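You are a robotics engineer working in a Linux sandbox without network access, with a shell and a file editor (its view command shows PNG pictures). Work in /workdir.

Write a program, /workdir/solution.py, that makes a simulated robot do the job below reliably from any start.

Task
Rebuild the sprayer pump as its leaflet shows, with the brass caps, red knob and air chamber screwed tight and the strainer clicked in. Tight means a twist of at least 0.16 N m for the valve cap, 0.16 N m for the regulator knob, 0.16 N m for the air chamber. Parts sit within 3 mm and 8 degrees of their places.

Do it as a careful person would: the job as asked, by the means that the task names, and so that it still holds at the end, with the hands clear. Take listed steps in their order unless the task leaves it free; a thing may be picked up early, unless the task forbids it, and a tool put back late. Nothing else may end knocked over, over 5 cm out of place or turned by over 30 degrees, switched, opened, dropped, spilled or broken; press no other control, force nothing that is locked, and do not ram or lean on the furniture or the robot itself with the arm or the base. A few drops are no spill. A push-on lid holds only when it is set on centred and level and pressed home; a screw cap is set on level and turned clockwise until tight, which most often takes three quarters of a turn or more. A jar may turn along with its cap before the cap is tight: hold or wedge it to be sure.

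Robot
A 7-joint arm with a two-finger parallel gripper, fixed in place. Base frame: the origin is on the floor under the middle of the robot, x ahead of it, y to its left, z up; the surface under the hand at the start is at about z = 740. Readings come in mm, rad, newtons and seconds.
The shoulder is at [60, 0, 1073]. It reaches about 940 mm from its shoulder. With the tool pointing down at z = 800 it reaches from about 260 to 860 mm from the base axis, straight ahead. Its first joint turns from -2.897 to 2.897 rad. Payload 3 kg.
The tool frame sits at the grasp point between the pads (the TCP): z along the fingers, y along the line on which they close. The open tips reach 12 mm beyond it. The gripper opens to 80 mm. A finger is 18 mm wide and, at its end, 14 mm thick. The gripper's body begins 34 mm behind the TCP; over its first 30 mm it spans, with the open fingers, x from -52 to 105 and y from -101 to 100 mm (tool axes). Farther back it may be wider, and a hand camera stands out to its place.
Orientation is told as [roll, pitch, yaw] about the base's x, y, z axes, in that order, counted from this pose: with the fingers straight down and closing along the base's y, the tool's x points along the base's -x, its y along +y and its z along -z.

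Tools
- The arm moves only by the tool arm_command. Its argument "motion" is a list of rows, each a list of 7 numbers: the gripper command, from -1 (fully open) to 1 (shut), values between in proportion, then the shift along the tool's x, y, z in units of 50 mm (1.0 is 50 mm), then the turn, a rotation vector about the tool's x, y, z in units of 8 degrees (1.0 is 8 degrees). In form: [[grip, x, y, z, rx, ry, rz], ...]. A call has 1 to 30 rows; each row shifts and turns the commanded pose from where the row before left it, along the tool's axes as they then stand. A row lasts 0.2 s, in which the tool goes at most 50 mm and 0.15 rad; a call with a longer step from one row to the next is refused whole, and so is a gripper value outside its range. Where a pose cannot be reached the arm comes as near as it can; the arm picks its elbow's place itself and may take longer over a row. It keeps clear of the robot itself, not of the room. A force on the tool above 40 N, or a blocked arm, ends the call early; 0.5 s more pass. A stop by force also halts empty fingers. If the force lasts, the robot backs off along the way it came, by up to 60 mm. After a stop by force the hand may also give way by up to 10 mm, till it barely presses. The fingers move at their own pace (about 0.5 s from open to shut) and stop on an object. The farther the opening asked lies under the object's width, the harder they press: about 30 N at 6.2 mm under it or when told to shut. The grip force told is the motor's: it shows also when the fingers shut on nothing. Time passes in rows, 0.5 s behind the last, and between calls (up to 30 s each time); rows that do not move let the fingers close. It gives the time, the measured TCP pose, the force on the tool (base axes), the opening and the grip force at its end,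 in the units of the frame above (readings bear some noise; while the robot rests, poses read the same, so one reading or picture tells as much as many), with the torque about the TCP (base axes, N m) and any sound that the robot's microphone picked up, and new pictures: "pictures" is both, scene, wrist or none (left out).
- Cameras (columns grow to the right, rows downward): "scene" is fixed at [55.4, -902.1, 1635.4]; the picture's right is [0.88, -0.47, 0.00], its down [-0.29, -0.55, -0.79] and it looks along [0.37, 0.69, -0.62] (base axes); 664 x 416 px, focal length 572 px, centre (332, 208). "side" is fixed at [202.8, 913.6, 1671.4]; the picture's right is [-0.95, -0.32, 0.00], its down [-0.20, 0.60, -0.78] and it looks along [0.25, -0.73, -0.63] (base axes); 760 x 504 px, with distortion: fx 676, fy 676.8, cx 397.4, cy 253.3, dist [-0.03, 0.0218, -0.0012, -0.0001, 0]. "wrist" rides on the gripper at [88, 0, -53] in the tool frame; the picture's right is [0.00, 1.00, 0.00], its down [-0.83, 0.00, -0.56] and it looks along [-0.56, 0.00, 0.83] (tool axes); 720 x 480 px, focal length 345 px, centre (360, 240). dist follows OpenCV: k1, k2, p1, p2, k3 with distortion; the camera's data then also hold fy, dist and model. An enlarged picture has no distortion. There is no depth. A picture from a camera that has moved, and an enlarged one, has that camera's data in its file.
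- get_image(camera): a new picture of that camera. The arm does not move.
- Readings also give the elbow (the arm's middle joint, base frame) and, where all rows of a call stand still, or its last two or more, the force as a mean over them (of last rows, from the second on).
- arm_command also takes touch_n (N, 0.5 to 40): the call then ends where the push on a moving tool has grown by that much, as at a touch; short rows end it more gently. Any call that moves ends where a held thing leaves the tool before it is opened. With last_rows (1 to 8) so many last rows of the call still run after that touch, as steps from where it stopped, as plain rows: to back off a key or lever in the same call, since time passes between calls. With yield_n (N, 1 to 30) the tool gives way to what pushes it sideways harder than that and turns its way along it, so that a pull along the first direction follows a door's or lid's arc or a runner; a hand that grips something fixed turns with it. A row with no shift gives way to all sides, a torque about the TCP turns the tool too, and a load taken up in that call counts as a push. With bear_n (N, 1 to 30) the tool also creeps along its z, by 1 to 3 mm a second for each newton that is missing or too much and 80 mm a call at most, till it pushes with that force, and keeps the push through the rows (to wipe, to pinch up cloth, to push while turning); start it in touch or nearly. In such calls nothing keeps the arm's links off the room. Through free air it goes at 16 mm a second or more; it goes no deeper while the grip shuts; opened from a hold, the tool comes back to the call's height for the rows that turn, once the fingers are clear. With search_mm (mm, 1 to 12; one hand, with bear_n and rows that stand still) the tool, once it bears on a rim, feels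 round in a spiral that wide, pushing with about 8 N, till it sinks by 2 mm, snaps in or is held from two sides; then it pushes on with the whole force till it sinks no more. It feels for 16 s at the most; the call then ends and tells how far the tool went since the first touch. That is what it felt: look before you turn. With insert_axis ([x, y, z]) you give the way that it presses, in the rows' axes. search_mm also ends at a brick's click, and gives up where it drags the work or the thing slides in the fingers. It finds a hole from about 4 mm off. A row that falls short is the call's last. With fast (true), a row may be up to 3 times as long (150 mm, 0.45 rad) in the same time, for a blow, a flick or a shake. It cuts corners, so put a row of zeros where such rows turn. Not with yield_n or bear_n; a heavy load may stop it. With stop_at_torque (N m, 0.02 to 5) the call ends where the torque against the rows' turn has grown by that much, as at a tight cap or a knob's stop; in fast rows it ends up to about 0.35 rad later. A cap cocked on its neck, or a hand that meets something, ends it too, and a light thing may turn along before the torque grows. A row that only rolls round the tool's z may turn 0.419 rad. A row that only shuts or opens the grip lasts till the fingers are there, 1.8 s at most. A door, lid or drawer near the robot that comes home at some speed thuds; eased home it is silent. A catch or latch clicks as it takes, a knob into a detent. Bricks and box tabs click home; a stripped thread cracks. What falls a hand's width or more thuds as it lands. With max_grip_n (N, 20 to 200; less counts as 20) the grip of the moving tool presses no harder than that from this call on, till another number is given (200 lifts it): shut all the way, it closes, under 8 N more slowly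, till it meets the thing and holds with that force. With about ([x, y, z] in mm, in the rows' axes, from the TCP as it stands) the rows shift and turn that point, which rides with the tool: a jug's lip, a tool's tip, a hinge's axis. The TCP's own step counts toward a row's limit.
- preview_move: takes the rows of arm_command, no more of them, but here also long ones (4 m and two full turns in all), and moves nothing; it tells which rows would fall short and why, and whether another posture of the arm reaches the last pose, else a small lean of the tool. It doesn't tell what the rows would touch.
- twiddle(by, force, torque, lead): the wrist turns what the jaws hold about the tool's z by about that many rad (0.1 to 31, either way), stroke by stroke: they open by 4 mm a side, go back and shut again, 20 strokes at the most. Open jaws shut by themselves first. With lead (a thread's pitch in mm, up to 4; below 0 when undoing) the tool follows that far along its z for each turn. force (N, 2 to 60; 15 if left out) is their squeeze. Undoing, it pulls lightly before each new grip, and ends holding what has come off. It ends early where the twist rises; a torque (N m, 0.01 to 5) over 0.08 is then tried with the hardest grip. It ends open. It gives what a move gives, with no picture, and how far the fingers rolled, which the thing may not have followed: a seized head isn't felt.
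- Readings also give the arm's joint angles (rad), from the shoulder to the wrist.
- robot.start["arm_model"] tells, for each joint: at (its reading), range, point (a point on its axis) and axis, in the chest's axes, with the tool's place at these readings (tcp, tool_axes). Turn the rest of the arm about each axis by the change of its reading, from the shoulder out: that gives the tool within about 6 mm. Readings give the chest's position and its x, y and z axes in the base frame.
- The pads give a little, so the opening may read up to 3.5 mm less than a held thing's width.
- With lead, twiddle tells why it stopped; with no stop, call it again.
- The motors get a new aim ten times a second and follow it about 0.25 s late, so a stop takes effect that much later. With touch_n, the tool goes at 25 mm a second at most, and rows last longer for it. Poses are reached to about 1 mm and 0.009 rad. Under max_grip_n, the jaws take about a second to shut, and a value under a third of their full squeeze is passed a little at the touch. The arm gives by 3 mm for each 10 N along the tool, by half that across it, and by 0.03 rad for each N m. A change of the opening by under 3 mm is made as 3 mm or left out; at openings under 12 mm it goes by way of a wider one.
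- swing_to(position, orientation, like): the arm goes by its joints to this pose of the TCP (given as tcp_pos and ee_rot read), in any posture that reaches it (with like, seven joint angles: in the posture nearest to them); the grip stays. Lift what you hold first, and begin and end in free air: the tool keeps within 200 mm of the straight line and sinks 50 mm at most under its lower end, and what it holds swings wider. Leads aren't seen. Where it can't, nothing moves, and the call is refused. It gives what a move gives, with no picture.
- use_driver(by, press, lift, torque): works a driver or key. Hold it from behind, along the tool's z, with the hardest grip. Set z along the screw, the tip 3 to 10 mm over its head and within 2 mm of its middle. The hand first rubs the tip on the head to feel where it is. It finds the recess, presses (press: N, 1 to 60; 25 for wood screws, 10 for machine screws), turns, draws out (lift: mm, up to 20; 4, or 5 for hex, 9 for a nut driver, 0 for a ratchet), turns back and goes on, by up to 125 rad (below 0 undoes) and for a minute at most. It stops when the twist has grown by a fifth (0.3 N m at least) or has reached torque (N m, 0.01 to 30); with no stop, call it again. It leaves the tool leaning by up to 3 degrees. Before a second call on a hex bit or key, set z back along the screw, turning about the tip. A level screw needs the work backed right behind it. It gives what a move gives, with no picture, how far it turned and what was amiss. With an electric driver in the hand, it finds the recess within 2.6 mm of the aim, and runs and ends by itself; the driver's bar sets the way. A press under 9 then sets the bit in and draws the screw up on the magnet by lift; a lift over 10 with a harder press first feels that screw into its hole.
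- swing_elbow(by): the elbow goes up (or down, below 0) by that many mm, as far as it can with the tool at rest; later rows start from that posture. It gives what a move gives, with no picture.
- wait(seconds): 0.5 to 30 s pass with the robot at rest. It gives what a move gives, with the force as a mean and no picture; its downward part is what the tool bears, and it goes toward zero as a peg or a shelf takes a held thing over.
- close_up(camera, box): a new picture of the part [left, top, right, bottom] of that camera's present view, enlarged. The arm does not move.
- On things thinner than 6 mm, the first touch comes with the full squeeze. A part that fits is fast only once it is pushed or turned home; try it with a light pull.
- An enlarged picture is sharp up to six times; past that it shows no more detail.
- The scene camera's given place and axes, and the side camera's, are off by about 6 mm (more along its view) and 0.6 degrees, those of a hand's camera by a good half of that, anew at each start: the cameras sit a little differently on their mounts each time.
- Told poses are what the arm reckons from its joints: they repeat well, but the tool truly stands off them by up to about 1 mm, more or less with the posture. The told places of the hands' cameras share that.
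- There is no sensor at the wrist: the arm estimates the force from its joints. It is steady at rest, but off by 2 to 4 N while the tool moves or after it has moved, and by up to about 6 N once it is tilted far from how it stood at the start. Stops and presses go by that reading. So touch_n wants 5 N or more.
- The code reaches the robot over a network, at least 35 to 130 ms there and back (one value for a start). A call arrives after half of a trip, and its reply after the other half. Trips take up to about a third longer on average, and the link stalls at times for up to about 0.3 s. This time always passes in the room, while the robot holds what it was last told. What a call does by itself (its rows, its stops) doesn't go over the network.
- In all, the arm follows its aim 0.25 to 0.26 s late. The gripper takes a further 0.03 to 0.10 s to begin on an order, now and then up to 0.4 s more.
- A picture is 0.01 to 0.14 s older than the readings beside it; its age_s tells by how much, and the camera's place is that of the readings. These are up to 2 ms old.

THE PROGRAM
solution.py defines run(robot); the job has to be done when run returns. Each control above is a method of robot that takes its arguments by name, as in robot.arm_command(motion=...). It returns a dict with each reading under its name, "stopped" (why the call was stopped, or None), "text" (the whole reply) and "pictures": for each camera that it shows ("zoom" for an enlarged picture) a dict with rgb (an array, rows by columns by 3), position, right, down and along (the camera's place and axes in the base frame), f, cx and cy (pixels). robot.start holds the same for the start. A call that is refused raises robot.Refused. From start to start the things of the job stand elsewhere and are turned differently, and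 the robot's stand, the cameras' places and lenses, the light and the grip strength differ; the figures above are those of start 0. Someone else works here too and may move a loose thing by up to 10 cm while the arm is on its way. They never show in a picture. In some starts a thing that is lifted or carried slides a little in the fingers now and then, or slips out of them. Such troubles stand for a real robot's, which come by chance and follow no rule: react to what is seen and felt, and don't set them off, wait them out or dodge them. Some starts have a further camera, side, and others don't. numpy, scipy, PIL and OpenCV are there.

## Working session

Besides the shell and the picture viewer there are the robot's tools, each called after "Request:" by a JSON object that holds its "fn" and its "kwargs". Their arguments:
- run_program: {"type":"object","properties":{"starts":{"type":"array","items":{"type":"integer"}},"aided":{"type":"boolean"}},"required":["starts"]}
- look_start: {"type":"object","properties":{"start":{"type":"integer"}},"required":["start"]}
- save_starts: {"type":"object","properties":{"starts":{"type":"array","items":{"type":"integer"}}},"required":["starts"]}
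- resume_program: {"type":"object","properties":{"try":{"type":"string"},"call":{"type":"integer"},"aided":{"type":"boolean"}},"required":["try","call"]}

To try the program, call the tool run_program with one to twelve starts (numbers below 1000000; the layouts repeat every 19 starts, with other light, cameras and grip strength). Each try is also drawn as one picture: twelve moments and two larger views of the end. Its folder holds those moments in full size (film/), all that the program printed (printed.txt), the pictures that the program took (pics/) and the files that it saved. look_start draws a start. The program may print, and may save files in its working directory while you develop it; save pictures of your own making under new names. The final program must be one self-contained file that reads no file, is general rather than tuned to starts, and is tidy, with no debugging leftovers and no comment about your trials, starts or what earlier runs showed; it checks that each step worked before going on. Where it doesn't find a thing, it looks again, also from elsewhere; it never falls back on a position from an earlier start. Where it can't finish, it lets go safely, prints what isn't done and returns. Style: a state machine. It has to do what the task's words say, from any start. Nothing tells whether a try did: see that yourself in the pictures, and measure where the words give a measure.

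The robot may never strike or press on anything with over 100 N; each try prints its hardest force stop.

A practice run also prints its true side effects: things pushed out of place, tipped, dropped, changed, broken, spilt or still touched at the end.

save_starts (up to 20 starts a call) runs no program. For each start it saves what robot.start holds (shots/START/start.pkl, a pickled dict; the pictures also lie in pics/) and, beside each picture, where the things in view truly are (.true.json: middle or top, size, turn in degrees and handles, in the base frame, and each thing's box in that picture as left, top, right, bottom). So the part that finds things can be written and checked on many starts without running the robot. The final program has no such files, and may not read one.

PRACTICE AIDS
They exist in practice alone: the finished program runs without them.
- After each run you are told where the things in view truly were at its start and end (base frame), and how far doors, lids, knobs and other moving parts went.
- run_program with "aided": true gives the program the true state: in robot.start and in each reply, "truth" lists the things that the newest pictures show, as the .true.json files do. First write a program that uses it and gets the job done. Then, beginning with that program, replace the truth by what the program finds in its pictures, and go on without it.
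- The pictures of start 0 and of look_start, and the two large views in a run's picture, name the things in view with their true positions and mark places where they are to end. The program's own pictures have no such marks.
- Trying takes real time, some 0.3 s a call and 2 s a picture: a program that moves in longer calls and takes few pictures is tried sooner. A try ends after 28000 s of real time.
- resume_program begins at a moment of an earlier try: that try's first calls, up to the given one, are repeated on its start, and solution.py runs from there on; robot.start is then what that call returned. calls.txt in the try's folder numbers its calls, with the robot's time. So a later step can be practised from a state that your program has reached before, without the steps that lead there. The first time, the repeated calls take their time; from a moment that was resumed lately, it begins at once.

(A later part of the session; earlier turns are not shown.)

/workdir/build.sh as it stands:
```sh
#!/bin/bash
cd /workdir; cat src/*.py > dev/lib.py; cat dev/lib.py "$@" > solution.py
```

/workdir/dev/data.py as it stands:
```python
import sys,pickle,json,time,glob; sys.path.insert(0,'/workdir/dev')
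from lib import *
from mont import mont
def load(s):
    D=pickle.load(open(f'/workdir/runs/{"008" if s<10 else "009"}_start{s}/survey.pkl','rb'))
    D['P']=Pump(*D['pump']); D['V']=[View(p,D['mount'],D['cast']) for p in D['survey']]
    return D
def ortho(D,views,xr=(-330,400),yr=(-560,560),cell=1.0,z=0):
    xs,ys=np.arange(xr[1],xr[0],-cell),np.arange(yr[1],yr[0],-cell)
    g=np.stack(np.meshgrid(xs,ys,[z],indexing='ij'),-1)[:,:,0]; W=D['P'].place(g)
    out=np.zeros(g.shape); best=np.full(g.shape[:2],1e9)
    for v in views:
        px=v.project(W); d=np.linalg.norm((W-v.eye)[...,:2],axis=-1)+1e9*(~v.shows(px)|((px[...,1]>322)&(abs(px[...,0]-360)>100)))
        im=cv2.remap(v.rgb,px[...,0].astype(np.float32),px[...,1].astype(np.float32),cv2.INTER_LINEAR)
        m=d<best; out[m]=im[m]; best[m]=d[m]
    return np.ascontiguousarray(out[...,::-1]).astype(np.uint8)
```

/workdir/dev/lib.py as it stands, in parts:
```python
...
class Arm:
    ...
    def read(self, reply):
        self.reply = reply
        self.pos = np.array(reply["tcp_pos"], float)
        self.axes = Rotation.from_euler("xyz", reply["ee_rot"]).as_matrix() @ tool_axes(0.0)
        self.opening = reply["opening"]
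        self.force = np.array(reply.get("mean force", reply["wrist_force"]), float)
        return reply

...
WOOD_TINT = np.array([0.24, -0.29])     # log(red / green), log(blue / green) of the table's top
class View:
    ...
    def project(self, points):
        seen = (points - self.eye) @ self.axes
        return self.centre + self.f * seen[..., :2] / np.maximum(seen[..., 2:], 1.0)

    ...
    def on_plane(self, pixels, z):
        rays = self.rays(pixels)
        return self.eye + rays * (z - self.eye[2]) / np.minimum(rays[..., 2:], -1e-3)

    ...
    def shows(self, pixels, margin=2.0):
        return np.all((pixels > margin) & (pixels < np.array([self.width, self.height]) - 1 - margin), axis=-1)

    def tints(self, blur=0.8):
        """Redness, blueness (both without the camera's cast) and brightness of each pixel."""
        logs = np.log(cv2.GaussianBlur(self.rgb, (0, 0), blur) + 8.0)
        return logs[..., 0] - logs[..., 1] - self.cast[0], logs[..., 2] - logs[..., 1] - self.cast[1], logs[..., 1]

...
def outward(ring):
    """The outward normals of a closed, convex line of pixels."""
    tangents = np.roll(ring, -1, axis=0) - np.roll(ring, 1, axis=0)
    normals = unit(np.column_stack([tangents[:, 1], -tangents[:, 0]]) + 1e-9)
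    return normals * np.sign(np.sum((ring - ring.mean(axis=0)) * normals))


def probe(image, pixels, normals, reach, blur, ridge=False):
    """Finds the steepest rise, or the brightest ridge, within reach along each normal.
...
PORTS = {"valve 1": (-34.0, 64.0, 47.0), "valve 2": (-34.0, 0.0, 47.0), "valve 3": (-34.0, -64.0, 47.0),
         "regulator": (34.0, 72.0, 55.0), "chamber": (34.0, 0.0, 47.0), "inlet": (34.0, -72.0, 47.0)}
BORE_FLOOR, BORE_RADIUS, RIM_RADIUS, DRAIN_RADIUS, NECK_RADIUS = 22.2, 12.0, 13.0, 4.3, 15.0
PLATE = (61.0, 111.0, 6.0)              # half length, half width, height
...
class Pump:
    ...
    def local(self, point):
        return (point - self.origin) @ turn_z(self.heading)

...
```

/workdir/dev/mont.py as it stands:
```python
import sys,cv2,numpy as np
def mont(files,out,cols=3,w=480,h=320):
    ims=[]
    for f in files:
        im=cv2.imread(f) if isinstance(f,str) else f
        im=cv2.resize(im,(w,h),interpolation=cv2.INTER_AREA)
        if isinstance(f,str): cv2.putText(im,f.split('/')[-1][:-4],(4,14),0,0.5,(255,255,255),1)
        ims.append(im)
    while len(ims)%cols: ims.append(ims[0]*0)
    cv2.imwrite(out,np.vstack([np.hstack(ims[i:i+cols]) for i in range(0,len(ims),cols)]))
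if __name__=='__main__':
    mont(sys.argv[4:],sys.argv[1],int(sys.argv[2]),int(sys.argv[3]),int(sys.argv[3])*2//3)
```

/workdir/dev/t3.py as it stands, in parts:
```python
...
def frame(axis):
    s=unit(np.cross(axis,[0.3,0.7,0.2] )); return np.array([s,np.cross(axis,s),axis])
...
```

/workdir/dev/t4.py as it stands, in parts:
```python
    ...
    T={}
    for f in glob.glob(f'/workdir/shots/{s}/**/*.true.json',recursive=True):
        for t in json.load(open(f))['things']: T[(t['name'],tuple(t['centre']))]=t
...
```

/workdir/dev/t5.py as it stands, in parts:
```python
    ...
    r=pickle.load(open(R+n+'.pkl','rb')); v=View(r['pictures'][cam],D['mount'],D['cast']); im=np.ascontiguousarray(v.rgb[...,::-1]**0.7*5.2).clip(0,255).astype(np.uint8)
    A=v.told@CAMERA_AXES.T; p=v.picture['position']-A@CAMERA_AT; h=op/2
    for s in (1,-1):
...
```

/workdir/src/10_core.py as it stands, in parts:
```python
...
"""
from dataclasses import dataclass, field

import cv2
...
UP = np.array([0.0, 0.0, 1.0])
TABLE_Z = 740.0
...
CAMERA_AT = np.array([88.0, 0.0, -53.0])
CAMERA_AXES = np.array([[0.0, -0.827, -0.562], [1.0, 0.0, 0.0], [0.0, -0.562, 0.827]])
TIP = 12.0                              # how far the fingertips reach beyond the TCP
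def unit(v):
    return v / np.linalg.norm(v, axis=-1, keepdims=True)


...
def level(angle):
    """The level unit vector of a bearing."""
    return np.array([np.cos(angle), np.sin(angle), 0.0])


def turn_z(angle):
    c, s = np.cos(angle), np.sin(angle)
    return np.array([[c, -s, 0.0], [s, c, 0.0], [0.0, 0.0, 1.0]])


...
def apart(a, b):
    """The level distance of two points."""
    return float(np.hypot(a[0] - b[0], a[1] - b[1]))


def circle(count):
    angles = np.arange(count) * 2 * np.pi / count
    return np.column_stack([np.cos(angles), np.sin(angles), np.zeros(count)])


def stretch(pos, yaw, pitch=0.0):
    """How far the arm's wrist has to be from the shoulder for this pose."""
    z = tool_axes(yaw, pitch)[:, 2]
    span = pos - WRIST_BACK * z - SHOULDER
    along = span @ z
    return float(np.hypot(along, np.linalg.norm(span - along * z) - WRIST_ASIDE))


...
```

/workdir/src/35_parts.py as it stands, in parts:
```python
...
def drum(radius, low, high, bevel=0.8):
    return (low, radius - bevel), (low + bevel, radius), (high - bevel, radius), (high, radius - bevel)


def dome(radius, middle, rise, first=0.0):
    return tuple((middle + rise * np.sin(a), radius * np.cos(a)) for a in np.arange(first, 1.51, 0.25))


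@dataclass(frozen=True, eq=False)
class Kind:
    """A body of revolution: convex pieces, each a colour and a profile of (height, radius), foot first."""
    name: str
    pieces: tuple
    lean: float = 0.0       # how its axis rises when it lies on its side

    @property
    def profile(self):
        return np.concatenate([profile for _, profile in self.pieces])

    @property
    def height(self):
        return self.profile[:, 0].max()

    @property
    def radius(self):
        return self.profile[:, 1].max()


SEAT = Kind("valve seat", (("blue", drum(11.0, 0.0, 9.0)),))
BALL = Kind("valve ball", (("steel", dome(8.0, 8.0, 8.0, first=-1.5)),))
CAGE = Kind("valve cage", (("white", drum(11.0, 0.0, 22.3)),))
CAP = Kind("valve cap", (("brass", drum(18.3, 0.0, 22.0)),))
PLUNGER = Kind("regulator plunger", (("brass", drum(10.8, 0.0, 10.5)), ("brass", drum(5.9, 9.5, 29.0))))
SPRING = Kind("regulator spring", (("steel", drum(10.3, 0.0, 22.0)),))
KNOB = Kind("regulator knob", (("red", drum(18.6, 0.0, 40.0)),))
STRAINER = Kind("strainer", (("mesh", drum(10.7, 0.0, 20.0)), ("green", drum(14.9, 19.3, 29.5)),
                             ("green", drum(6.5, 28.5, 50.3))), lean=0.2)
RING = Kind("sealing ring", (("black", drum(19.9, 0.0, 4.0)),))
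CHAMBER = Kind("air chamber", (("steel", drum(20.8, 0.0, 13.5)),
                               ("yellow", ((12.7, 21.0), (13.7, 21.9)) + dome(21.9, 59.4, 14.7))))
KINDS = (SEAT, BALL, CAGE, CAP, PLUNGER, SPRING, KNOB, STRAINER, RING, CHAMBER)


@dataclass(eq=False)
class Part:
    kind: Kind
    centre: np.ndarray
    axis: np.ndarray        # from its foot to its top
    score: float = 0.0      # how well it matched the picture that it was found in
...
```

View /workdir/pics/m1.png

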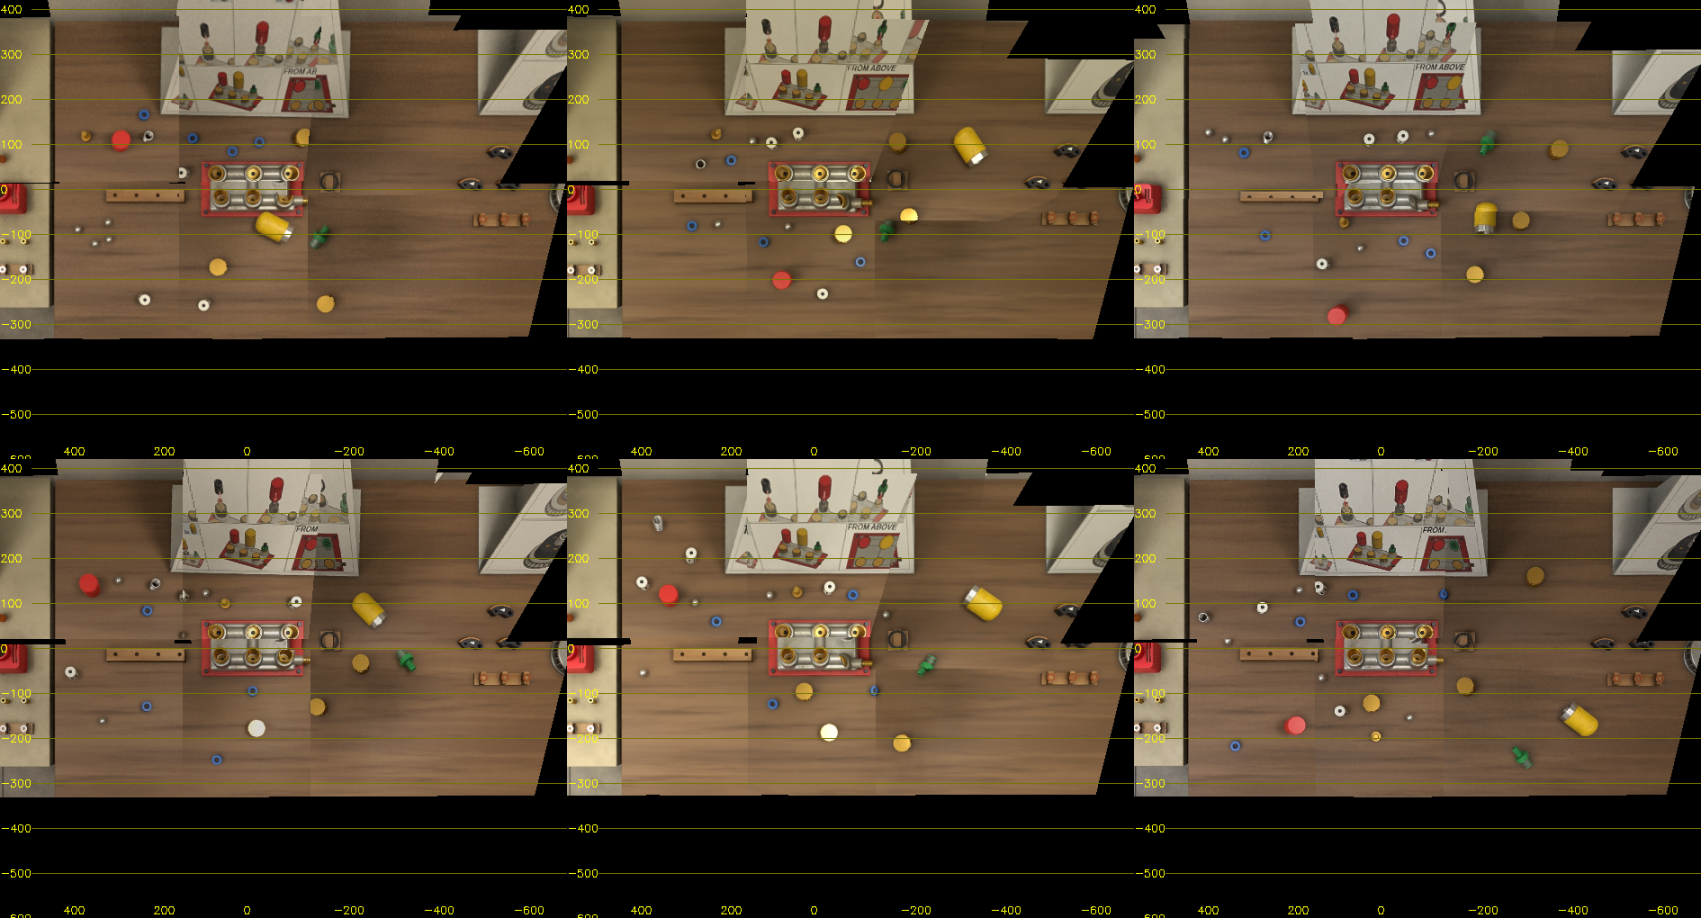

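```bash
cd /workdir && python - <<'EOF'
import re
s=open('src/35_parts.py').read()
a=s.index('@dataclass(frozen=True'); b=s.index('@dataclass(eq=False)')
s=s[:a]+'''@dataclass(frozen=True, eq=False)
class Kind:
    """A body of revolution, told from the end that goes into the pump first: its foot."""
    name: str
    count: int
    pieces: tuple           # convex pieces: (colour, profile of (height, radius))
    faces: tuple = ()       # discs on its ends: (colour, height, radius, 1 if they face up, else -1)
    lean: float = 0.0       # how its axis rises when it lies on its side

    @cached_property
    def profile(self):
        return np.concatenate([profile for _, profile in self.pieces])

    @cached_property
    def height(self):
        return self.profile[:, 0].max()

    @cached_property
    def radius(self):
        return self.profile[:, 1].max()


SEAT = Kind("valve seat", 4, (("blue", drum(11.0, 0.0, 9.0)),), (("any", 9.0, 5.5, 1), ("any", 0.0, 5.5, -1)))
BALL = Kind("valve ball", 4, (("steel", dome(8.0, 8.0, 8.0, first=-1.5)),))
CAGE = Kind("valve cage", 3, (("steel", drum(11.0, 0.0, 22.3)),),
            (("white", 22.3, 10.3, 1), ("dark", 22.4, 4.0, 1), ("white", 0.0, 10.3, -1), ("steel", -0.1, 9.0, -1)))
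CAP = Kind("valve cap", 3, (("brass", drum(18.3, 0.0, 22.0)),), (("gleam", 22.0, 17.3, 1),))
PLUNGER = Kind("regulator plunger", 1, (("brass", drum(10.8, 0.0, 10.5)), ("brass", drum(5.9, 9.5, 29.0))),
               (("gleam", 10.5, 10.0, 1), ("gleam", 29.0, 5.0, 1)))
SPRING = Kind("regulator spring", 1, (("steel", drum(10.3, 0.0, 22.0)),), (("any", 22.0, 7.5, 1), ("any", 0.0, 7.5, -1)))
KNOB = Kind("regulator knob", 1, (("red", drum(18.6, 0.0, 40.0)),))
STRAINER = Kind("strainer", 1, (("mesh", drum(10.7, 0.0, 20.0)), ("green", drum(14.9, 19.3, 29.5)),
                                ("green", drum(6.5, 28.5, 50.3))), lean=0.2)
RING = Kind("sealing ring", 1, (("black", drum(19.9, 0.0, 4.0)),), (("any", 4.0, 15.5, 1),))
CHAMBER = Kind("air chamber", 1, (("steel", drum(20.8, 0.0, 13.5)),
                                  ("yellow", ((12.7, 21.0), (13.7, 21.9)) + dome(21.9, 59.4, 14.7))))
KINDS = (SEAT, BALL, CAGE, CAP, PLUNGER, SPRING, KNOB, STRAINER, RING, CHAMBER)


@dataclass(eq=False)
class Part:
    kind: Kind
    centre: np.ndarray
    axis: np.ndarray        # from its foot to its top
    match: float = 0.0      # how well it fitted the picture that it was found in, up to 1

    @classmethod
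    def resting(cls, kind, spot, axis, floor):
        part = cls(kind, np.array(spot, float), np.array(axis, float))
        part.centre[2] += floor - part.bottom
        return part

    def at(self, height):
        """The point of the axis at a height over the foot."""
        return self.centre + self.axis * (height - self.kind.height / 2)

    @property
    def bottom(self):
        heights, radii = self.kind.profile.T
        return self.at(0.0)[2] + np.min(heights * self.axis[2] - radii * np.hypot(*self.axis[:2]))

    @property
    def upright(self):
        return self.axis[2] > 0.9

    @property
    def lying(self):
        return abs(self.axis[2]) < 0.7

    def rings(self, profile, count=32):
        """Points round the axis, for each (height, radius) of a profile."""
        x, y, z = self.axis
        side = unit(np.array([-z, 0.0, x] if abs(z) > 0.7 else [y, -x, 0.0]))
        spokes = circle(count)[:, :2] @ [side, np.cross(self.axis, side)]
        return np.concatenate([self.at(height) + radius * spokes for height, radius in profile])

    def points(self, count=16):
        return self.rings(self.kind.profile, count)

    def layers(self, eye):
        """The colours and points of its pieces and of the faces turned to an eye, farthest first."""
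        eye_height = (eye - self.at(0.0)) @ self.axis
        layers = [((profile[0][0] + profile[-1][0]) / 2, colour, profile) for colour, profile in self.kind.pieces]
        layers += [(height, colour, [(height, radius)]) for colour, height, radius, side in self.kind.faces
                   if (eye_height - height) * side > 0]
        layers.sort(key=lambda layer: -abs(layer[0] - eye_height))
        return [(colour, self.rings(profile, 24)) for _, colour, profile in layers]

    def outline(self, view, spacing=1.0):
        """Points along its outline in a view, their outward normals there and their colours."""
        shells = [self.rings(profile, 48) for _, profile in self.kind.pieces]
        shells = [points[hull(view.project(points))] for points in shells]
        borders = [view.project(points).astype(np.float32) for points in shells]
        found = []
        for (colour, _), corners, border in zip(self.kind.pieces, shells, borders):
            corners = np.vstack([corners, corners[:1]])
            run = np.r_[0.0, np.cumsum(np.linalg.norm(np.diff(view.project(corners), axis=0), axis=1))]
            stations = np.arange(0.0, run[-1], spacing * view.scale(self.centre))
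            points = np.column_stack([np.interp(stations, run, column) for column in corners.T])
            pixels = view.project(points)
            free = [all(other is border or cv2.pointPolygonTest(other, tuple(pixel), False) < 0 for other in borders)
                    for pixel in pixels]
            found.append((points[free], outward(pixels)[free], colour))
        return found


def hull(pixels):
    return cv2.convexHull(pixels.astype(np.float32), returnPoints=False)[:, 0]


def paint(canvas, pixels, value=1):
    """Fills the convex hull of pixels."""
    corners = np.clip(pixels[hull(pixels)], -2e4, 2e4)
    cv2.fillConvexPoly(canvas, np.round(corners * 16).astype(np.int32), value, shift=4)
    return canvas
'''
open('src/35_parts.py','w').write(s)
s=open('src/10_core.py').read()
s=s.replace("from dataclasses import dataclass, field\n","from dataclasses import dataclass, field, replace\nfrom functools import cached_property\n")
s=s.replace('''def stretch(pos''','''def corners(low, high):
    return np.array([(x, y, z) for x in (low[0], high[0]) for y in (low[1], high[1]) for z in (low[2], high[2])], float)


def stretch(pos''')
open('src/10_core.py','w').write(s)
EOF
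cat > src/45_station.py <<'EOF'

# --------------------------------------------------------------------------------- the station

@dataclass
class Block:
    """An upright prism with rounded corners that stands on the table; in the pump's frame."""
    middle: tuple
    half: tuple             # half length and width, without the rounding
    rounding: float
    top: float
    colours: tuple = ()     # the colours of parts that cannot be told from it
    turn: float = 0.0

    def points(self):
        ring = circle(16) @ turn_z(np.pi / 16)
        ring = (np.sign(ring) * (*self.half, 0.0) + ring * self.rounding) @ turn_z(self.turn).T + (*self.middle, 0.0)
        return np.vstack([ring, ring + UP * self.top])

    def distance(self, points):
        """How far points are from it; below 0 inside."""
        flat = abs((points[..., :2] - self.middle) @ turn_z(self.turn)[:2, :2]) - self.half
        aside = np.linalg.norm(np.maximum(flat, 0.0), axis=-1) + np.minimum(flat.max(axis=-1), 0.0) - self.rounding
        above = points[..., 2] - self.top
        return np.hypot(np.maximum(aside, 0.0), np.maximum(above, 0.0)) + np.minimum(np.maximum(aside, above), 0.0)


GREYS = ("steel", "white", "dark", "black", "mesh", "gleam")
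METALS = GREYS + ("brass", "yellow")
COLOURS = METALS + ("blue", "green", "red")
RED_PLATE = Block((0.0, 0.0), PLATE[:2], 0.0, PLATE[2], ("red",))
RING_BAR = Block((16.0, -175.0), (22.0, 8.5), 0.0, 15.0)
RACK = Block((-15.0, 237.0), (13.0, 88.0), 0.0, 12.0)
FIXTURES = [RED_PLATE, RING_BAR, RACK,
            Block((16.0, -175.0), (22.0, 22.0), 0.0, 4.0),              # the foot of the ring's stand
            Block((0.0, 0.0), (45.0, 85.0), 4.0, 28.0, METALS),         # the pump's body
            Block((-34.0, -103.0), (1.0, 15.0), 8.0, 26.0, METALS)]     # its outlet
FIXTURES += [Block((x, y), (0.0, 0.0), 6.0, 10.0, GREYS) for x in (-52.0, 52.0) for y in (-101.0, 101.0)]
FIXTURES += [Block((x, y), (0.0, 0.0), radius, top, METALS) for x, y, rim in PORTS.values()
             for radius, top in ((20.0, 36.0), (NECK_RADIUS + 0.5, rim))]
TABLE_AREA = ((-400.0, -460.0, 0.0), (370.0, 438.0, 0.0))
LEAFLET_FOOT, LEAFLET_BACK, LEAFLET_SIDE, LEAFLET_TOP = 163.0, 358.0, 214.0, 250.0
LEAFLET = np.array([(x, y, z) for y in (-LEAFLET_SIDE, LEAFLET_SIDE)
                    for x, z in ((LEAFLET_FOOT, 0.0), (LEAFLET_BACK, 0.0), (LEAFLET_BACK - 30.0, LEAFLET_TOP))])


def finger_shells(opening):
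    """The corners of the fingers' convex pieces, in the tool's frame."""
    pad = corners((-9.0, 0.0, -6.0), (9.0, 14.0, TIP))
    link = np.vstack([corners((-9.0, 1.0, -6.0), (9.0, 15.0, -6.0)), corners((-11.0, 0.0, -24.0), (11.0, 28.0, -36.0))])
    return [(shell + (0.0, opening / 2, 0.0)) * (1.0, side, 1.0) for shell in (pad, link) for side in (1.0, -1.0)]


# ------------------------------------------------------------------------------- finding parts

def ramp(values, low, high):
    return np.clip(2.0 * (values - low) / (high - low) - 1.0, -1.0, 1.0)


def likeness(view):
    """For each colour how much each pixel looks like it, from -1 to 1."""
    red, blue, light = view.tints()
    wood = (abs(red - WOOD_TINT[0]) < 0.1) & (abs(blue - WOOD_TINT[1]) < 0.13)
    warmth, yellowness = red - blue, -blue - 1.15 * red
    plain = wood.mean() > 0.05
    light = light - np.median(light[wood] if plain else light)
    wood_warmth = np.clip(np.median(warmth[wood]), 0.44, 0.54) if plain else 0.5
    every = np.minimum.reduce
    like = {"steel": every([ramp(warmth, wood_warmth - 0.03, wood_warmth - 0.2), ramp(warmth, -0.2, -0.05),
                            ramp(yellowness, 0.3, 0.15)]),
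            "blue": every([ramp(blue, -0.1, 0.16), ramp(red, 0.3, 0.0)]),
            "green": every([ramp(red, -0.02, -0.35), ramp(blue, 0.05, -0.15)]),
            "red": every([ramp(red, 0.4, 0.9), ramp(blue, -0.9, -0.5)]),
            "brass": every([ramp(yellowness, 0.12, 0.36), ramp(yellowness, 1.3, 1.0), ramp(red, -0.2, -0.08)]),
            "yellow": every([ramp(yellowness, 0.5, 1.1), ramp(red, -0.2, -0.08)])}
    like["white"] = every([like["steel"], ramp(light, 0.1, 0.5)])
    like["dark"] = every([like["steel"], ramp(light, 0.5, 0.1)])
    like["black"] = every([like["steel"], ramp(light, 0.0, -0.3)])
    like["mesh"] = np.maximum(like["steel"], like["green"])
    like["gleam"] = np.maximum(like["brass"], np.minimum(ramp(light, 0.4, 0.7), ramp(red, 0.3, 0.15)))
    return like


class Sight:
    """A view, what its pixels look like, and where other things leave that undecided (likeness 0)."""

    def __init__(self, view, opening):
        self.view, self.like = view, likeness(view)
        self.hidden = np.zeros((view.height, view.width), bool)
        self.vague = {colour: self.hidden.copy() for colour in COLOURS}
        axes = view.told @ CAMERA_AXES.T
        tcp = view.picture["position"] - axes @ CAMERA_AT
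        for shell in finger_shells(opening):
            self.hidden |= self.covered(tcp + shell @ axes.T, 1.0)

    def covered(self, points, margin=0.0):
        """The pixels that a convex thing covers, with a margin in mm."""
        mask = paint(np.zeros(self.hidden.shape, np.uint8), self.view.project(points))
        size = 2 * int(round(min(margin * self.view.scale(points.mean(axis=0)), 12.0))) + 1
        return cv2.dilate(mask, np.ones((size, size), np.uint8)) > 0

    def ignore(self, points, colours=COLOURS, margin=1.5):
        mask = self.covered(points, margin)
        for colour in colours:
            self.vague[colour] |= mask

    def evidence(self, colour):
        return np.where(self.hidden | (self.vague[colour] & (self.like[colour] > -0.5)), 0.0, self.like[colour])

    def decides(self, pixels, colour):
        columns, rows = np.round(np.clip(pixels, 0, (self.view.width - 1, self.view.height - 1))).astype(int).T
        return self.view.shows(pixels) & ~self.hidden[rows, columns] & ~self.vague[colour][rows, columns]


def resting_axes(kind):
    """The ways in which a kind can come to rest, each with a weight for how likely that is."""
    if kind in (BALL, RING):
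        return [(UP, 1.0)]
    turns = 12 if kind in (SEAT, SPRING, CAGE, CAP, KNOB) else 24
    weight = 1.0 if kind in (STRAINER, CHAMBER) else 0.85
    lying = [(level(turn * np.pi / 12) * np.cos(kind.lean) + UP * np.sin(kind.lean), weight) for turn in range(turns)]
    return [(UP, 1.0)] + lying + [(-UP, 0.9)] * (kind is CAGE)


def explain_blob(view, evidence, box, floor_at):
    """The parts that best account for the colours in a box of a view, best first."""
    left, top, width, height = box
    middle = np.array([left + width / 2, top + height / 2])
    shrink = min(1.0, 1.2 / view.scale(view.on_plane(middle, TABLE_Z)))
    density = (shrink * view.scale(view.on_plane(middle, TABLE_Z))) ** 2
    size = (np.array([width, height]) * shrink + 70 * np.sqrt(density)).astype(int)
    offset = size / 2 - middle * shrink
    warp = np.column_stack([np.eye(2) * shrink, offset])
    inside = np.zeros(size[::-1], bool)
    low, high = (np.array([left, top]) * shrink + offset).astype(int), (size / 2 + np.array([width, height]) * shrink / 2).astype(int)
    inside[low[1] - 2:high[1] + 3, low[0] - 2:high[0] + 3] = True
    maps = {colour: cv2.warpAffine(image, warp, tuple(map(int, size))) for colour, image in evidence.items()}
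    maps = {colour: np.where(inside, image, np.minimum(image, 0.0)) for colour, image in maps.items()}

    guesses = []
    for kind in KINDS:
        main = max(kind.pieces, key=lambda piece: max(r for _, r in piece[1]))[0]
        shown = maps[main] if main != "brass" else maps["gleam"]
        if np.sum(shown > 0) / density < 0.5 * kind.radius ** 2:
            continue
        for axis, weight in resting_axes(kind):
            part = Part.resting(kind, view.on_plane(middle, TABLE_Z + kind.radius), axis, TABLE_Z)
            layers = [(colour, view.project(points) * shrink) for colour, points in part.layers(view.eye)]
            every = np.vstack([pixels for _, pixels in layers])
            corner = every.min(axis=0)
            labels = np.zeros((every.max(axis=0) - corner + 2).astype(int)[::-1], np.uint8)
            if np.any(np.array(labels.shape[::-1]) >= size):
                continue
            for colour, pixels in layers:
                paint(labels, pixels - corner, 99 if colour == "any" else COLOURS.index(colour) + 1)
            masks = {COLOURS[label - 1]: (labels == label).astype(np.float32) for label in np.unique(labels) if 0 < label < 99}
            guesses.append((part, weight, masks, labels > 0, view.project(part.centre) * shrink - corner))

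    found = []
    while guesses and len(found) < 6:
        scored = []
        for part, weight, masks, cover, anchor in guesses:
            scores = sum(cv2.matchTemplate(maps[colour], mask, cv2.TM_CCORR) for colour, mask in masks.items())
            _, score, _, place = cv2.minMaxLoc(scores)
            match = score / sum(mask.sum() for mask in masks.values())
            if match > 0.3:
                scored.append((score * weight * np.sqrt(match), match, place, (part, weight, masks, cover, anchor)))
        if not scored:
            break
        _, match, (x, y), (part, _, _, cover, anchor) = max(scored, key=lambda entry: entry[0])
        guesses = [entry[3] for entry in scored]
        pixel, rise = (np.array([x, y]) + anchor - offset) / shrink, part.centre[2] - TABLE_Z
        floor = floor_at(view, pixel, part.kind, rise)
        found.append(Part(part.kind, view.on_plane(pixel, floor + rise), part.axis, match))
        taken = np.zeros(inside.shape, np.uint8)
        taken[y:y + cover.shape[0], x:x + cover.shape[1]] = cover
        rim = cv2.dilate(taken, np.ones((3, 3), np.uint8)) > 0
        maps = {colour: np.where(rim, np.where(taken, -0.4, 0.0), image).astype(np.float32) for colour, image in maps.items()}
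    return found


def find_parts(sight, floor_at):
    """All parts that a sight shows."""
    evidence = {colour: sight.evidence(colour).astype(np.float32) for colour in COLOURS}
    coloured = (np.max(list(evidence.values()), axis=0) > 0.2).astype(np.uint8)
    count, _, stats, middles = cv2.connectedComponentsWithStats(cv2.morphologyEx(coloured, cv2.MORPH_CLOSE, np.ones((3, 3))))
    found, view = [], sight.view
    for box, middle in zip(stats[1:count], middles[1:count]):
        scale = view.scale(view.on_plane(middle, TABLE_Z))
        if scale > 0.5 and box[4] / scale ** 2 > 60.0 and max(box[2:4]) / scale < 250.0:
            found += explain_blob(view, evidence, box[:4], floor_at)
    return found


def fit_outline(part, sights, shifts, turns=(), reaches=(3.0, 1.5, 1.0), spread=4.0):
    """Moves a part along shifts and about turns till its outline lies on the edges in the sights.

    Gives the moved part and the share of the outline to be seen that agrees with it.
    """
    total = np.zeros(len(shifts) + len(turns))
    agree = 0.0
    for reach in reaches:
        slopes, misses, looked = [], [], 0
        for sight in sights:
            view = sight.view
            scale = view.scale(part.centre)
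            for points, normals, colour in part.outline(view):
                pixels = view.project(points)
                image = sight.like["gleam" if colour == "brass" else colour]
                seen, strength = probe(-image, pixels, normals, max(reach * scale, 1.5), max(0.25 * scale, 0.7))
                clear = sight.decides(pixels + normals * 0.5 * scale, colour)
                good = clear & (strength > 0.08)
                looked += clear.sum()
                moves = [*shifts, *(np.cross(turn, points - part.centre) / 20.0 for turn in turns)]
                slopes.append(np.column_stack([np.sum((view.project(points + 0.1 * move) - pixels) * normals, axis=1)
                                               for move in moves])[good] / (0.1 * scale))
                misses.append(np.sum((seen - pixels) * normals, axis=1)[good] / scale)
        slopes, misses = np.vstack(slopes), np.concatenate(misses)
        slopes = np.column_stack([slopes, np.ones(len(slopes))])    # blur makes an outline swell or shrink
        prior = np.diag([1.0 / spread ** 2] * len(total) + [20.0])
        step = np.zeros(len(total) + 1)
        for _ in range(8):
            weights = 1.0 / (1.0 + ((misses - slopes @ step) / (0.3 * reach)) ** 2)
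            step = np.linalg.solve((slopes.T * weights) @ slopes + prior,
                                   (slopes.T * weights) @ misses - prior @ np.r_[total, 0.0])
        total += step[:-1]
        agree = np.sum(abs(misses - slopes @ step) < 0.5) / max(looked, 12)
        turn = Rotation.from_rotvec(step[len(shifts):-1] @ np.reshape(turns, (-1, 3)) / 20.0)
        part = replace(part, centre=part.centre + step[:len(shifts)] @ shifts, axis=turn.apply(part.axis))
    return part, float(agree)


def fit_resting(part, sights):
    return fit_outline(part, sights, np.eye(3)[:2], [UP] if part.lying else [])
EOF
cat > src/50_bench.py <<'EOF'

class Bench:
    """What is known of the table: the pump, the parts fitted to it and the loose ones."""

    def __init__(self, pump):
        self.pump, self.loose, self.fitted = pump, [], []

    def sight(self, view, opening):
        """A view in which all but the loose parts is accounted for."""
        sight = Sight(view, opening)
        for block in FIXTURES:
            sight.ignore(self.pump.place(block.points()), block.colours)
        for part in self.fitted:
            sight.ignore(part.points())
        sight.hidden |= sight.covered(self.pump.place(LEAFLET), 2.0)
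        grid = np.stack(np.meshgrid(np.arange(view.width), np.arange(view.height)), axis=-1)
        spots = self.pump.local(view.on_plane(grid, self.pump.origin[2]))[..., :2]
        sight.hidden |= np.any((spots < TABLE_AREA[0][:2]) | (spots > TABLE_AREA[1][:2]), axis=-1)
        return sight

    def floor_at(self, view, pixel, kind, rise):
        """The height of what a part rests on, if its middle is seen at a pixel and lies so far above that."""
        for block in (RING_BAR, RACK, RED_PLATE):
            floor = self.pump.origin[2] + block.top
            spot = self.pump.local(view.on_plane(pixel, floor + rise))
            if block.distance(spot * (1.0, 1.0, 0.0)) < (3.0 if kind is RING else 0.0):
                return floor
        return self.pump.origin[2]
EOF
./build.sh; cat > dev/t7.py <<'EOF'
from data import *
import sys
def truth(s):
    return load(s)['truth']
for s in map(int,sys.argv[1:]) if len(sys.argv)>1 else range(19):
    D=load(s); B=Bench(D['P']); t0=time.time(); A=[]; ims=[]
    for k,v in enumerate(D['V']):
        S=B.sight(v,80); F=find_parts(S,B.floor_at); im=np.ascontiguousarray(v.rgb[...,::-1]).astype(np.uint8); im[S.hidden]//=2
        for p in F:
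            q,ag=fit_resting(p,[S]); A.append((q,ag,k))
            for pts,_,_ in q.outline(v):
                for x in v.project(pts): cv2.circle(im,tuple(np.round(x).astype(int)),0,(255,0,255))
            cv2.putText(im,f'{q.kind.name.split()[-1][:4]}{q.match:.2f}{"" if q.upright else "L"}',tuple(np.round(v.project(q.centre)+[12,0]).astype(int)),0,.4,(0,255,255))
        ims.append(im)
    mont(ims,f'/workdir/pics/det{s}.png',2,720,480)
    T={}
    for f in glob.glob(f'/workdir/shots/{s}/**/*.true.json',recursive=True):
        for t in json.load(open(f))['things']: T[(t['name'],tuple(t['centre']))]=t
    G=[]
    for q,ag,k in sorted(A,key=lambda e:-e[0].match):
        for g in G:
            if apart(g[0][0].centre,q.centre)<12: g.append((q,ag,k)); break
        else: G.append([(q,ag,k)])
    cnt={k.name.split()[-1]:sum(g[0][0].kind is k for g in G)-k.count for k in KINDS}
    errs=[min([apart(g[0][0].centre,c) for g in G if g[0][0].kind.name==n]+[99]) for n,c in T]
    conf=[[(e[0].kind.name.split()[-1]+('' if e[0].upright else 'L'),round(e[0].match,2)) for e in g] for g in G if len({(e[0].kind,e[0].upright) for e in g})>1 or g[0][0].match<.55 or (g[0][0].lying and g[0][0].kind not in (CHAMBER,STRAINER))]
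    print(s,f'{time.time()-t0:.1f}s',{k:v for k,v in cnt.items() if v},'err',np.round(sorted(errs)[-3:],1),conf)
EOF
cd dev; python t7.py
```

```text
0 2.5s {'ball': 2, 'cage': 3, 'cap': 1, 'spring': 2} err [1.4 1.7 1.9] [[('cageL', np.float32(0.95)), ('cageL', np.float32(0.95)), ('ball', np.float32(0.68))], [('seat', np.float32(0.95)), ('seat', np.float32(0.93)), ('seat', np.float32(0.9)), ('seat', np.float32(0.84)), ('seatL', np.float32(0.78))], [('cap', np.float32(0.87)), ('cap', np.float32(0.85)), ('cap', np.float32(0.82)), ('cap', np.float32(0.82)), ('plunger', np.float32(0.51))], [('ball', np.float32(0.84)), ('chamberL', np.float32(0.51))], [('spring', np.float32(0.82)), ('cageL', np.float32(0.69)), ('cageL', np.float32(0.67))], [('capL', np.float32(0.66))], [('cageL', np.float32(0.55))], [('cageL', np.float32(0.45))], [('springL', np.float32(0.4))], [('cageL', np.float32(0.4))], [('ball', np.float32(0.32))], [('springL', np.float32(0.31))]]
1 2.5s {'ball': 3, 'plunger': 1, 'spring': 3} err [1.9 2.2 2.4] [[('plungerL', np.float32(0.91))], [('spring', np.float32(0.77)), ('cageL', np.float32(0.71))], [('spring', np.float32(0.44))], [('spring', np.float32(0.43))], [('ball', np.float32(0.38))], [('spring', np.float32(0.31))], [('ball', np.float32(0.31))], [('ball', np.float32(0.31))]]
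2 3.0s {'ball': 7, 'cage': 9, 'spring': 6} err [2.4 3.3 4.1] [[('cageL', np.float32(0.95)), ('cageL', np.float32(0.87)), ('cage', np.float32(0.69))], [('cageL', np.float32(0.94)), ('cageL', np.float32(0.92)), ('cage', np.float32(0.9)), ('cageL', np.float32(0.9)), ('cageL', np.float32(0.81))], [('cap', np.float32(0.86)), ('cap', np.float32(0.83)), ('cap', np.float32(0.65)), ('plungerL', np.float32(0.36))], [('springL', np.float32(0.79)), ('springL', np.float32(0.75)), ('springL', np.float32(0.67))], [('cageL', np.float32(0.51))], [('springL', np.float32(0.47))], [('cageL', np.float32(0.47))], [('knob', np.float32(0.46)), ('knob', np.float32(0.41))], [('spring', np.float32(0.45))], [('cageL', np.float32(0.42))], [('springL', np.float32(0.37))], [('ball', np.float32(0.34))], [('ball', np.float32(0.34))], [('springL', np.float32(0.33))], [('ball', np.float32(0.33))], [('cageL', np.float32(0.32))], [('springL', np.float32(0.32))], [('ball', np.float32(0.32))], [('springL', np.float32(0.31))], [('cageL', np.float32(0.31))], [('cageL', np.float32(0.31))], [('ball', np.float32(0.3))]]
3 2.5s {'ball': 2} err [2.3 2.4 2.6] [[('seat', np.float32(0.93)), ('seat', np.float32(0.93)), ('seat', np.float32(0.86)), ('seatL', np.float32(0.77))], [('cageL', np.float32(0.91)), ('cageL', np.float32(0.82)), ('cage', np.float32(0.66))], [('springL', np.float32(0.75)), ('springL', np.float32(0.7))], [('ball', np.float32(0.38))], [('ball', np.float32(0.37))]]
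4 2.8s {'ball': 1, 'spring': 2} err [1.5 2.  4.9] [[('spring', np.float32(0.77)), ('springL', np.float32(0.76)), ('cageL', np.float32(0.7)), ('cageL', np.float32(0.66))], [('ball', np.float32(0.55)), ('ball', np.float32(0.48)), ('ball', np.float32(0.3))], [('ball', np.float32(0.53)), ('ball', np.float32(0.38)), ('ball', np.float32(0.3))], [('chamberL', np.float32(0.53)), ('chamberL', np.float32(0.53)), ('chamberL', np.float32(0.46)), ('chamberL', np.float32(0.45))], [('spring', np.float32(0.35))], [('spring', np.float32(0.33))], [('ball', np.float32(0.32))]]
5 2.7s {'ball': 1, 'cage': 1} err [1.7 2.  2.2] [[('cageL', np.float32(0.99)), ('cageL', np.float32(0.94)), ('cageL', np.float32(0.92)), ('cage', np.float32(0.76)), ('cage', np.float32(0.43))], [('cageL', np.float32(0.95)), ('cageL', np.float32(0.92)), ('springL', np.float32(0.89))], [('knob', np.float32(0.91)), ('knob', np.float32(0.91)), ('knobL', np.float32(0.47)), ('knob', np.float32(0.31))], [('plunger', np.float32(0.83)), ('plunger', np.float32(0.75)), ('plunger', np.float32(0.68)), ('plunger', np.float32(0.68)), ('ball', np.float32(0.35))], [('spring', np.float32(0.8)), ('springL', np.float32(0.79))], [('ball', np.float32(0.51))], [('ball', np.float32(0.36))]]
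6 2.8s {'ball': 1} err [2.3 2.8 3. ] [[('cageL', np.float32(0.98)), ('cageL', np.float32(0.89)), ('cage', np.float32(0.88))], [('cageL', np.float32(0.95)), ('cage', np.float32(0.76))], [('cap', np.float32(0.89)), ('cap', np.float32(0.89)), ('cap', np.float32(0.82)), ('plungerL', np.float32(0.42))], [('springL', np.float32(0.79)), ('springL', np.float32(0.73)), ('springL', np.float32(0.72)), ('springL', np.float32(0.58))], [('ball', np.float32(0.54)), ('ball', np.float32(0.44))], [('ball', np.float32(0.48)), ('ball', np.float32(0.41))], [('ball', np.float32(0.47))]]
7 2.6s {'ball': 2, 'plunger': 1} err [1.8 2.  2.9] [[('cageL', np.float32(0.99)), ('cageL', np.float32(0.94)), ('cageL', np.float32(0.92)), ('cageL', np.float32(0.92)), ('cage', np.float32(0.87))], [('cageL', np.float32(0.97)), ('cageL', np.float32(0.93)), ('cageL', np.float32(0.93)), ('cageL', np.float32(0.91)), ('cage', np.float32(0.88))], [('spring', np.float32(0.79)), ('springL', np.float32(0.77)), ('cageL', np.float32(0.72))], [('plunger', np.float32(0.49))], [('ball', np.float32(0.47))]]
8 2.5s {'ball': 1, 'spring': 2} err [3.  3.5 3.6] [[('cageL', np.float32(0.95)), ('springL', np.float32(0.84))], [('springL', np.float32(0.78)), ('springL', np.float32(0.77)), ('springL', np.float32(0.74))], [('strainer', np.float32(0.75)), ('strainerL', np.float32(0.6))], [('ring', np.float32(0.49)), ('ring', np.float32(0.47)), ('ring', np.float32(0.33)), ('ring', np.float32(0.32))], [('ball', np.float32(0.43)), ('ball', np.float32(0.42)), ('ball', np.float32(0.34))], [('ball', np.float32(0.33))], [('spring', np.float32(0.32))], [('spring', np.float32(0.3))]]
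9 2.7s {'ball': 6, 'cage': 9, 'spring': 3} err [1.6 1.6 1.8] [[('cageL', np.float32(0.99))], [('cageL', np.float32(0.99)), ('cageL', np.float32(0.95)), ('cage', np.float32(0.85))], [('knob', np.float32(0.91)), ('knob', np.float32(0.91)), ('knob', np.float32(0.89)), ('knob', np.float32(0.37)), ('knobL', np.float32(0.36))], [('cageL', np.float32(0.81))], [('spring', np.float32(0.81)), ('springL', np.float32(0.79)), ('springL', np.float32(0.79))], [('cageL', np.float32(0.58))], [('spring', np.float32(0.53))], [('spring', np.float32(0.48))], [('ball', np.float32(0.37))], [('ball', np.float32(0.31))], [('ball', np.float32(0.31))], [('ball', np.float32(0.3))]]
10 2.6s {'ball': 5, 'cage': 4, 'spring': 5} err [2.5 2.5 2.9] [[('cageL', np.float32(0.97))], [('cageL', np.float32(0.97)), ('cageL', np.float32(0.9)), ('ball', np.float32(0.57))], [('springL', np.float32(0.97))], [('seat', np.float32(0.92)), ('seat', np.float32(0.88)), ('seat', np.float32(0.87)), ('seat', np.float32(0.86)), ('seatL', np.float32(0.64))], [('cageL', np.float32(0.9))], [('spring', np.float32(0.89)), ('cageL', np.float32(0.7)), ('cageL', np.float32(0.65))], [('cageL', np.float32(0.87)), ('cageL', np.float32(0.87))], [('springL', np.float32(0.8)), ('cageL', np.float32(0.64))], [('ring', np.float32(0.49)), ('ring', np.float32(0.34))], [('cageL', np.float32(0.48)), ('cageL', np.float32(0.48))], [('strainerL', np.float32(0.48)), ('strainerL', np.float32(0.44))], [('springL', np.float32(0.48))], [('ball', np.float32(0.41))], [('ball', np.float32(0.33))], [('spring', np.float32(0.31))]]
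11 2.5s {} err [1.6 2.  3. ] [[('cageL', np.float32(0.93)), ('springL', np.float32(0.79))], [('springL', np.float32(0.71)), ('springL', np.float32(0.69)), ('ball', np.float32(0.54)), ('spring', np.float32(0.54))], [('ball', np.float32(0.45)), ('ball', np.float32(0.38))], [('ball', np.float32(0.44))], [('ball', np.float32(0.44))], [('ball', np.float32(0.41)), ('ball', np.float32(0.36))]]
12 2.5s {'cage': 1, 'cap': 1, 'plunger': 1} err [2.2 2.3 2.6] [[('cap', np.float32(0.83)), ('cap', np.float32(0.82)), ('plunger', np.float32(0.43))], [('springL', np.float32(0.73)), ('springL', np.float32(0.68)), ('springL', np.float32(0.68)), ('springL', np.float32(0.67))], [('capL', np.float32(0.69))], [('plungerL', np.float32(0.69))], [('ball', np.float32(0.37)), ('ball', np.float32(0.37)), ('ball', np.float32(0.3))]]
13 3.0s {'ball': 4, 'cage': 7, 'cap': 1, 'spring': 1} err [ 3.2  4.4 99. ] [[('ball', np.float32(0.99)), ('springL', np.float32(0.73)), ('springL', np.float32(0.55))], [('cageL', np.float32(0.92)), ('cageL', np.float32(0.89)), ('cageL', np.float32(0.85)), ('cage', np.float32(0.67))], [('cageL', np.float32(0.91)), ('cageL', np.float32(0.9)), ('cageL', np.float32(0.89)), ('cageL', np.float32(0.87)), ('cage', np.float32(0.42))], [('springL', np.float32(0.75))], [('ball', np.float32(0.52)), ('ball', np.float32(0.35))], [('ball', np.float32(0.51)), ('ball', np.float32(0.45)), ('ball', np.float32(0.3))], [('ball', np.float32(0.46)), ('ball', np.float32(0.32))], [('ball', np.float32(0.35))]]
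14 2.7s {'ball': 1} err [2.5 2.8 3.1] [[('cageL', np.float32(0.98)), ('cageL', np.float32(0.96)), ('cage', np.float32(0.83))], [('cageL', np.float32(0.95)), ('cageL', np.float32(0.86)), ('cage', np.float32(0.79))], [('cageL', np.float32(0.94)), ('cageL', np.float32(0.79)), ('ball', np.float32(0.69))], [('springL', np.float32(0.76)), ('springL', np.float32(0.73)), ('springL', np.float32(0.7)), ('spring', np.float32(0.52)), ('ball', np.float32(0.44))], [('ball', np.float32(0.51)), ('ball', np.float32(0.31))], [('ring', np.float32(0.49)), ('ring', np.float32(0.36))], [('ball', np.float32(0.3))]]
15 2.4s {'ball': 2} err [1.8 2.  2. ] [[('spring', np.float32(0.87)), ('spring', np.float32(0.86)), ('springL', np.float32(0.79))], [('chamberL', np.float32(0.5)), ('chamberL', np.float32(0.45)), ('chamberL', np.float32(0.37)), ('chamberL', np.float32(0.35))], [('ball', np.float32(0.46)), ('ball', np.float32(0.46))], [('ball', np.float32(0.37))], [('ball', np.float32(0.34))], [('ball', np.float32(0.33))]]
16 2.9s {'ball': 1, 'knob': 1} err [1.7 1.8 1.8] [[('cageL', np.float32(0.99)), ('cage', np.float32(0.9)), ('cage', np.float32(0.76)), ('spring', np.float32(0.49))], [('cageL', np.float32(0.98)), ('cageL', np.float32(0.95)), ('cage', np.float32(0.84))], [('springL', np.float32(0.84)), ('spring', np.float32(0.76))], [('knobL', np.float32(0.48))]]
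17 2.4s {'cap': -1, 'plunger': 1} err [1.4 1.5 2. ] [[('plunger', np.float32(0.91)), ('cap', np.float32(0.83)), ('cap', np.float32(0.82)), ('cap', np.float32(0.58))], [('spring', np.float32(0.84)), ('springL', np.float32(0.8)), ('cageL', np.float32(0.74)), ('cageL', np.float32(0.7))], [('ball', np.float32(0.54)), ('ball', np.float32(0.46)), ('ball', np.float32(0.3))]]
18 2.5s {'ball': 2, 'spring': 3} err [2.  2.  2.2] [[('cageL', np.float32(0.97)), ('springL', np.float32(0.9))], [('springL', np.float32(0.76)), ('cageL', np.float32(0.69))], [('strainerL', np.float32(0.55)), ('strainerL', np.float32(0.4))], [('spring', np.float32(0.46))], [('spring', np.float32(0.45))], [('ball', np.float32(0.39))], [('ball', np.float32(0.38))], [('spring', np.float32(0.31))]]
```

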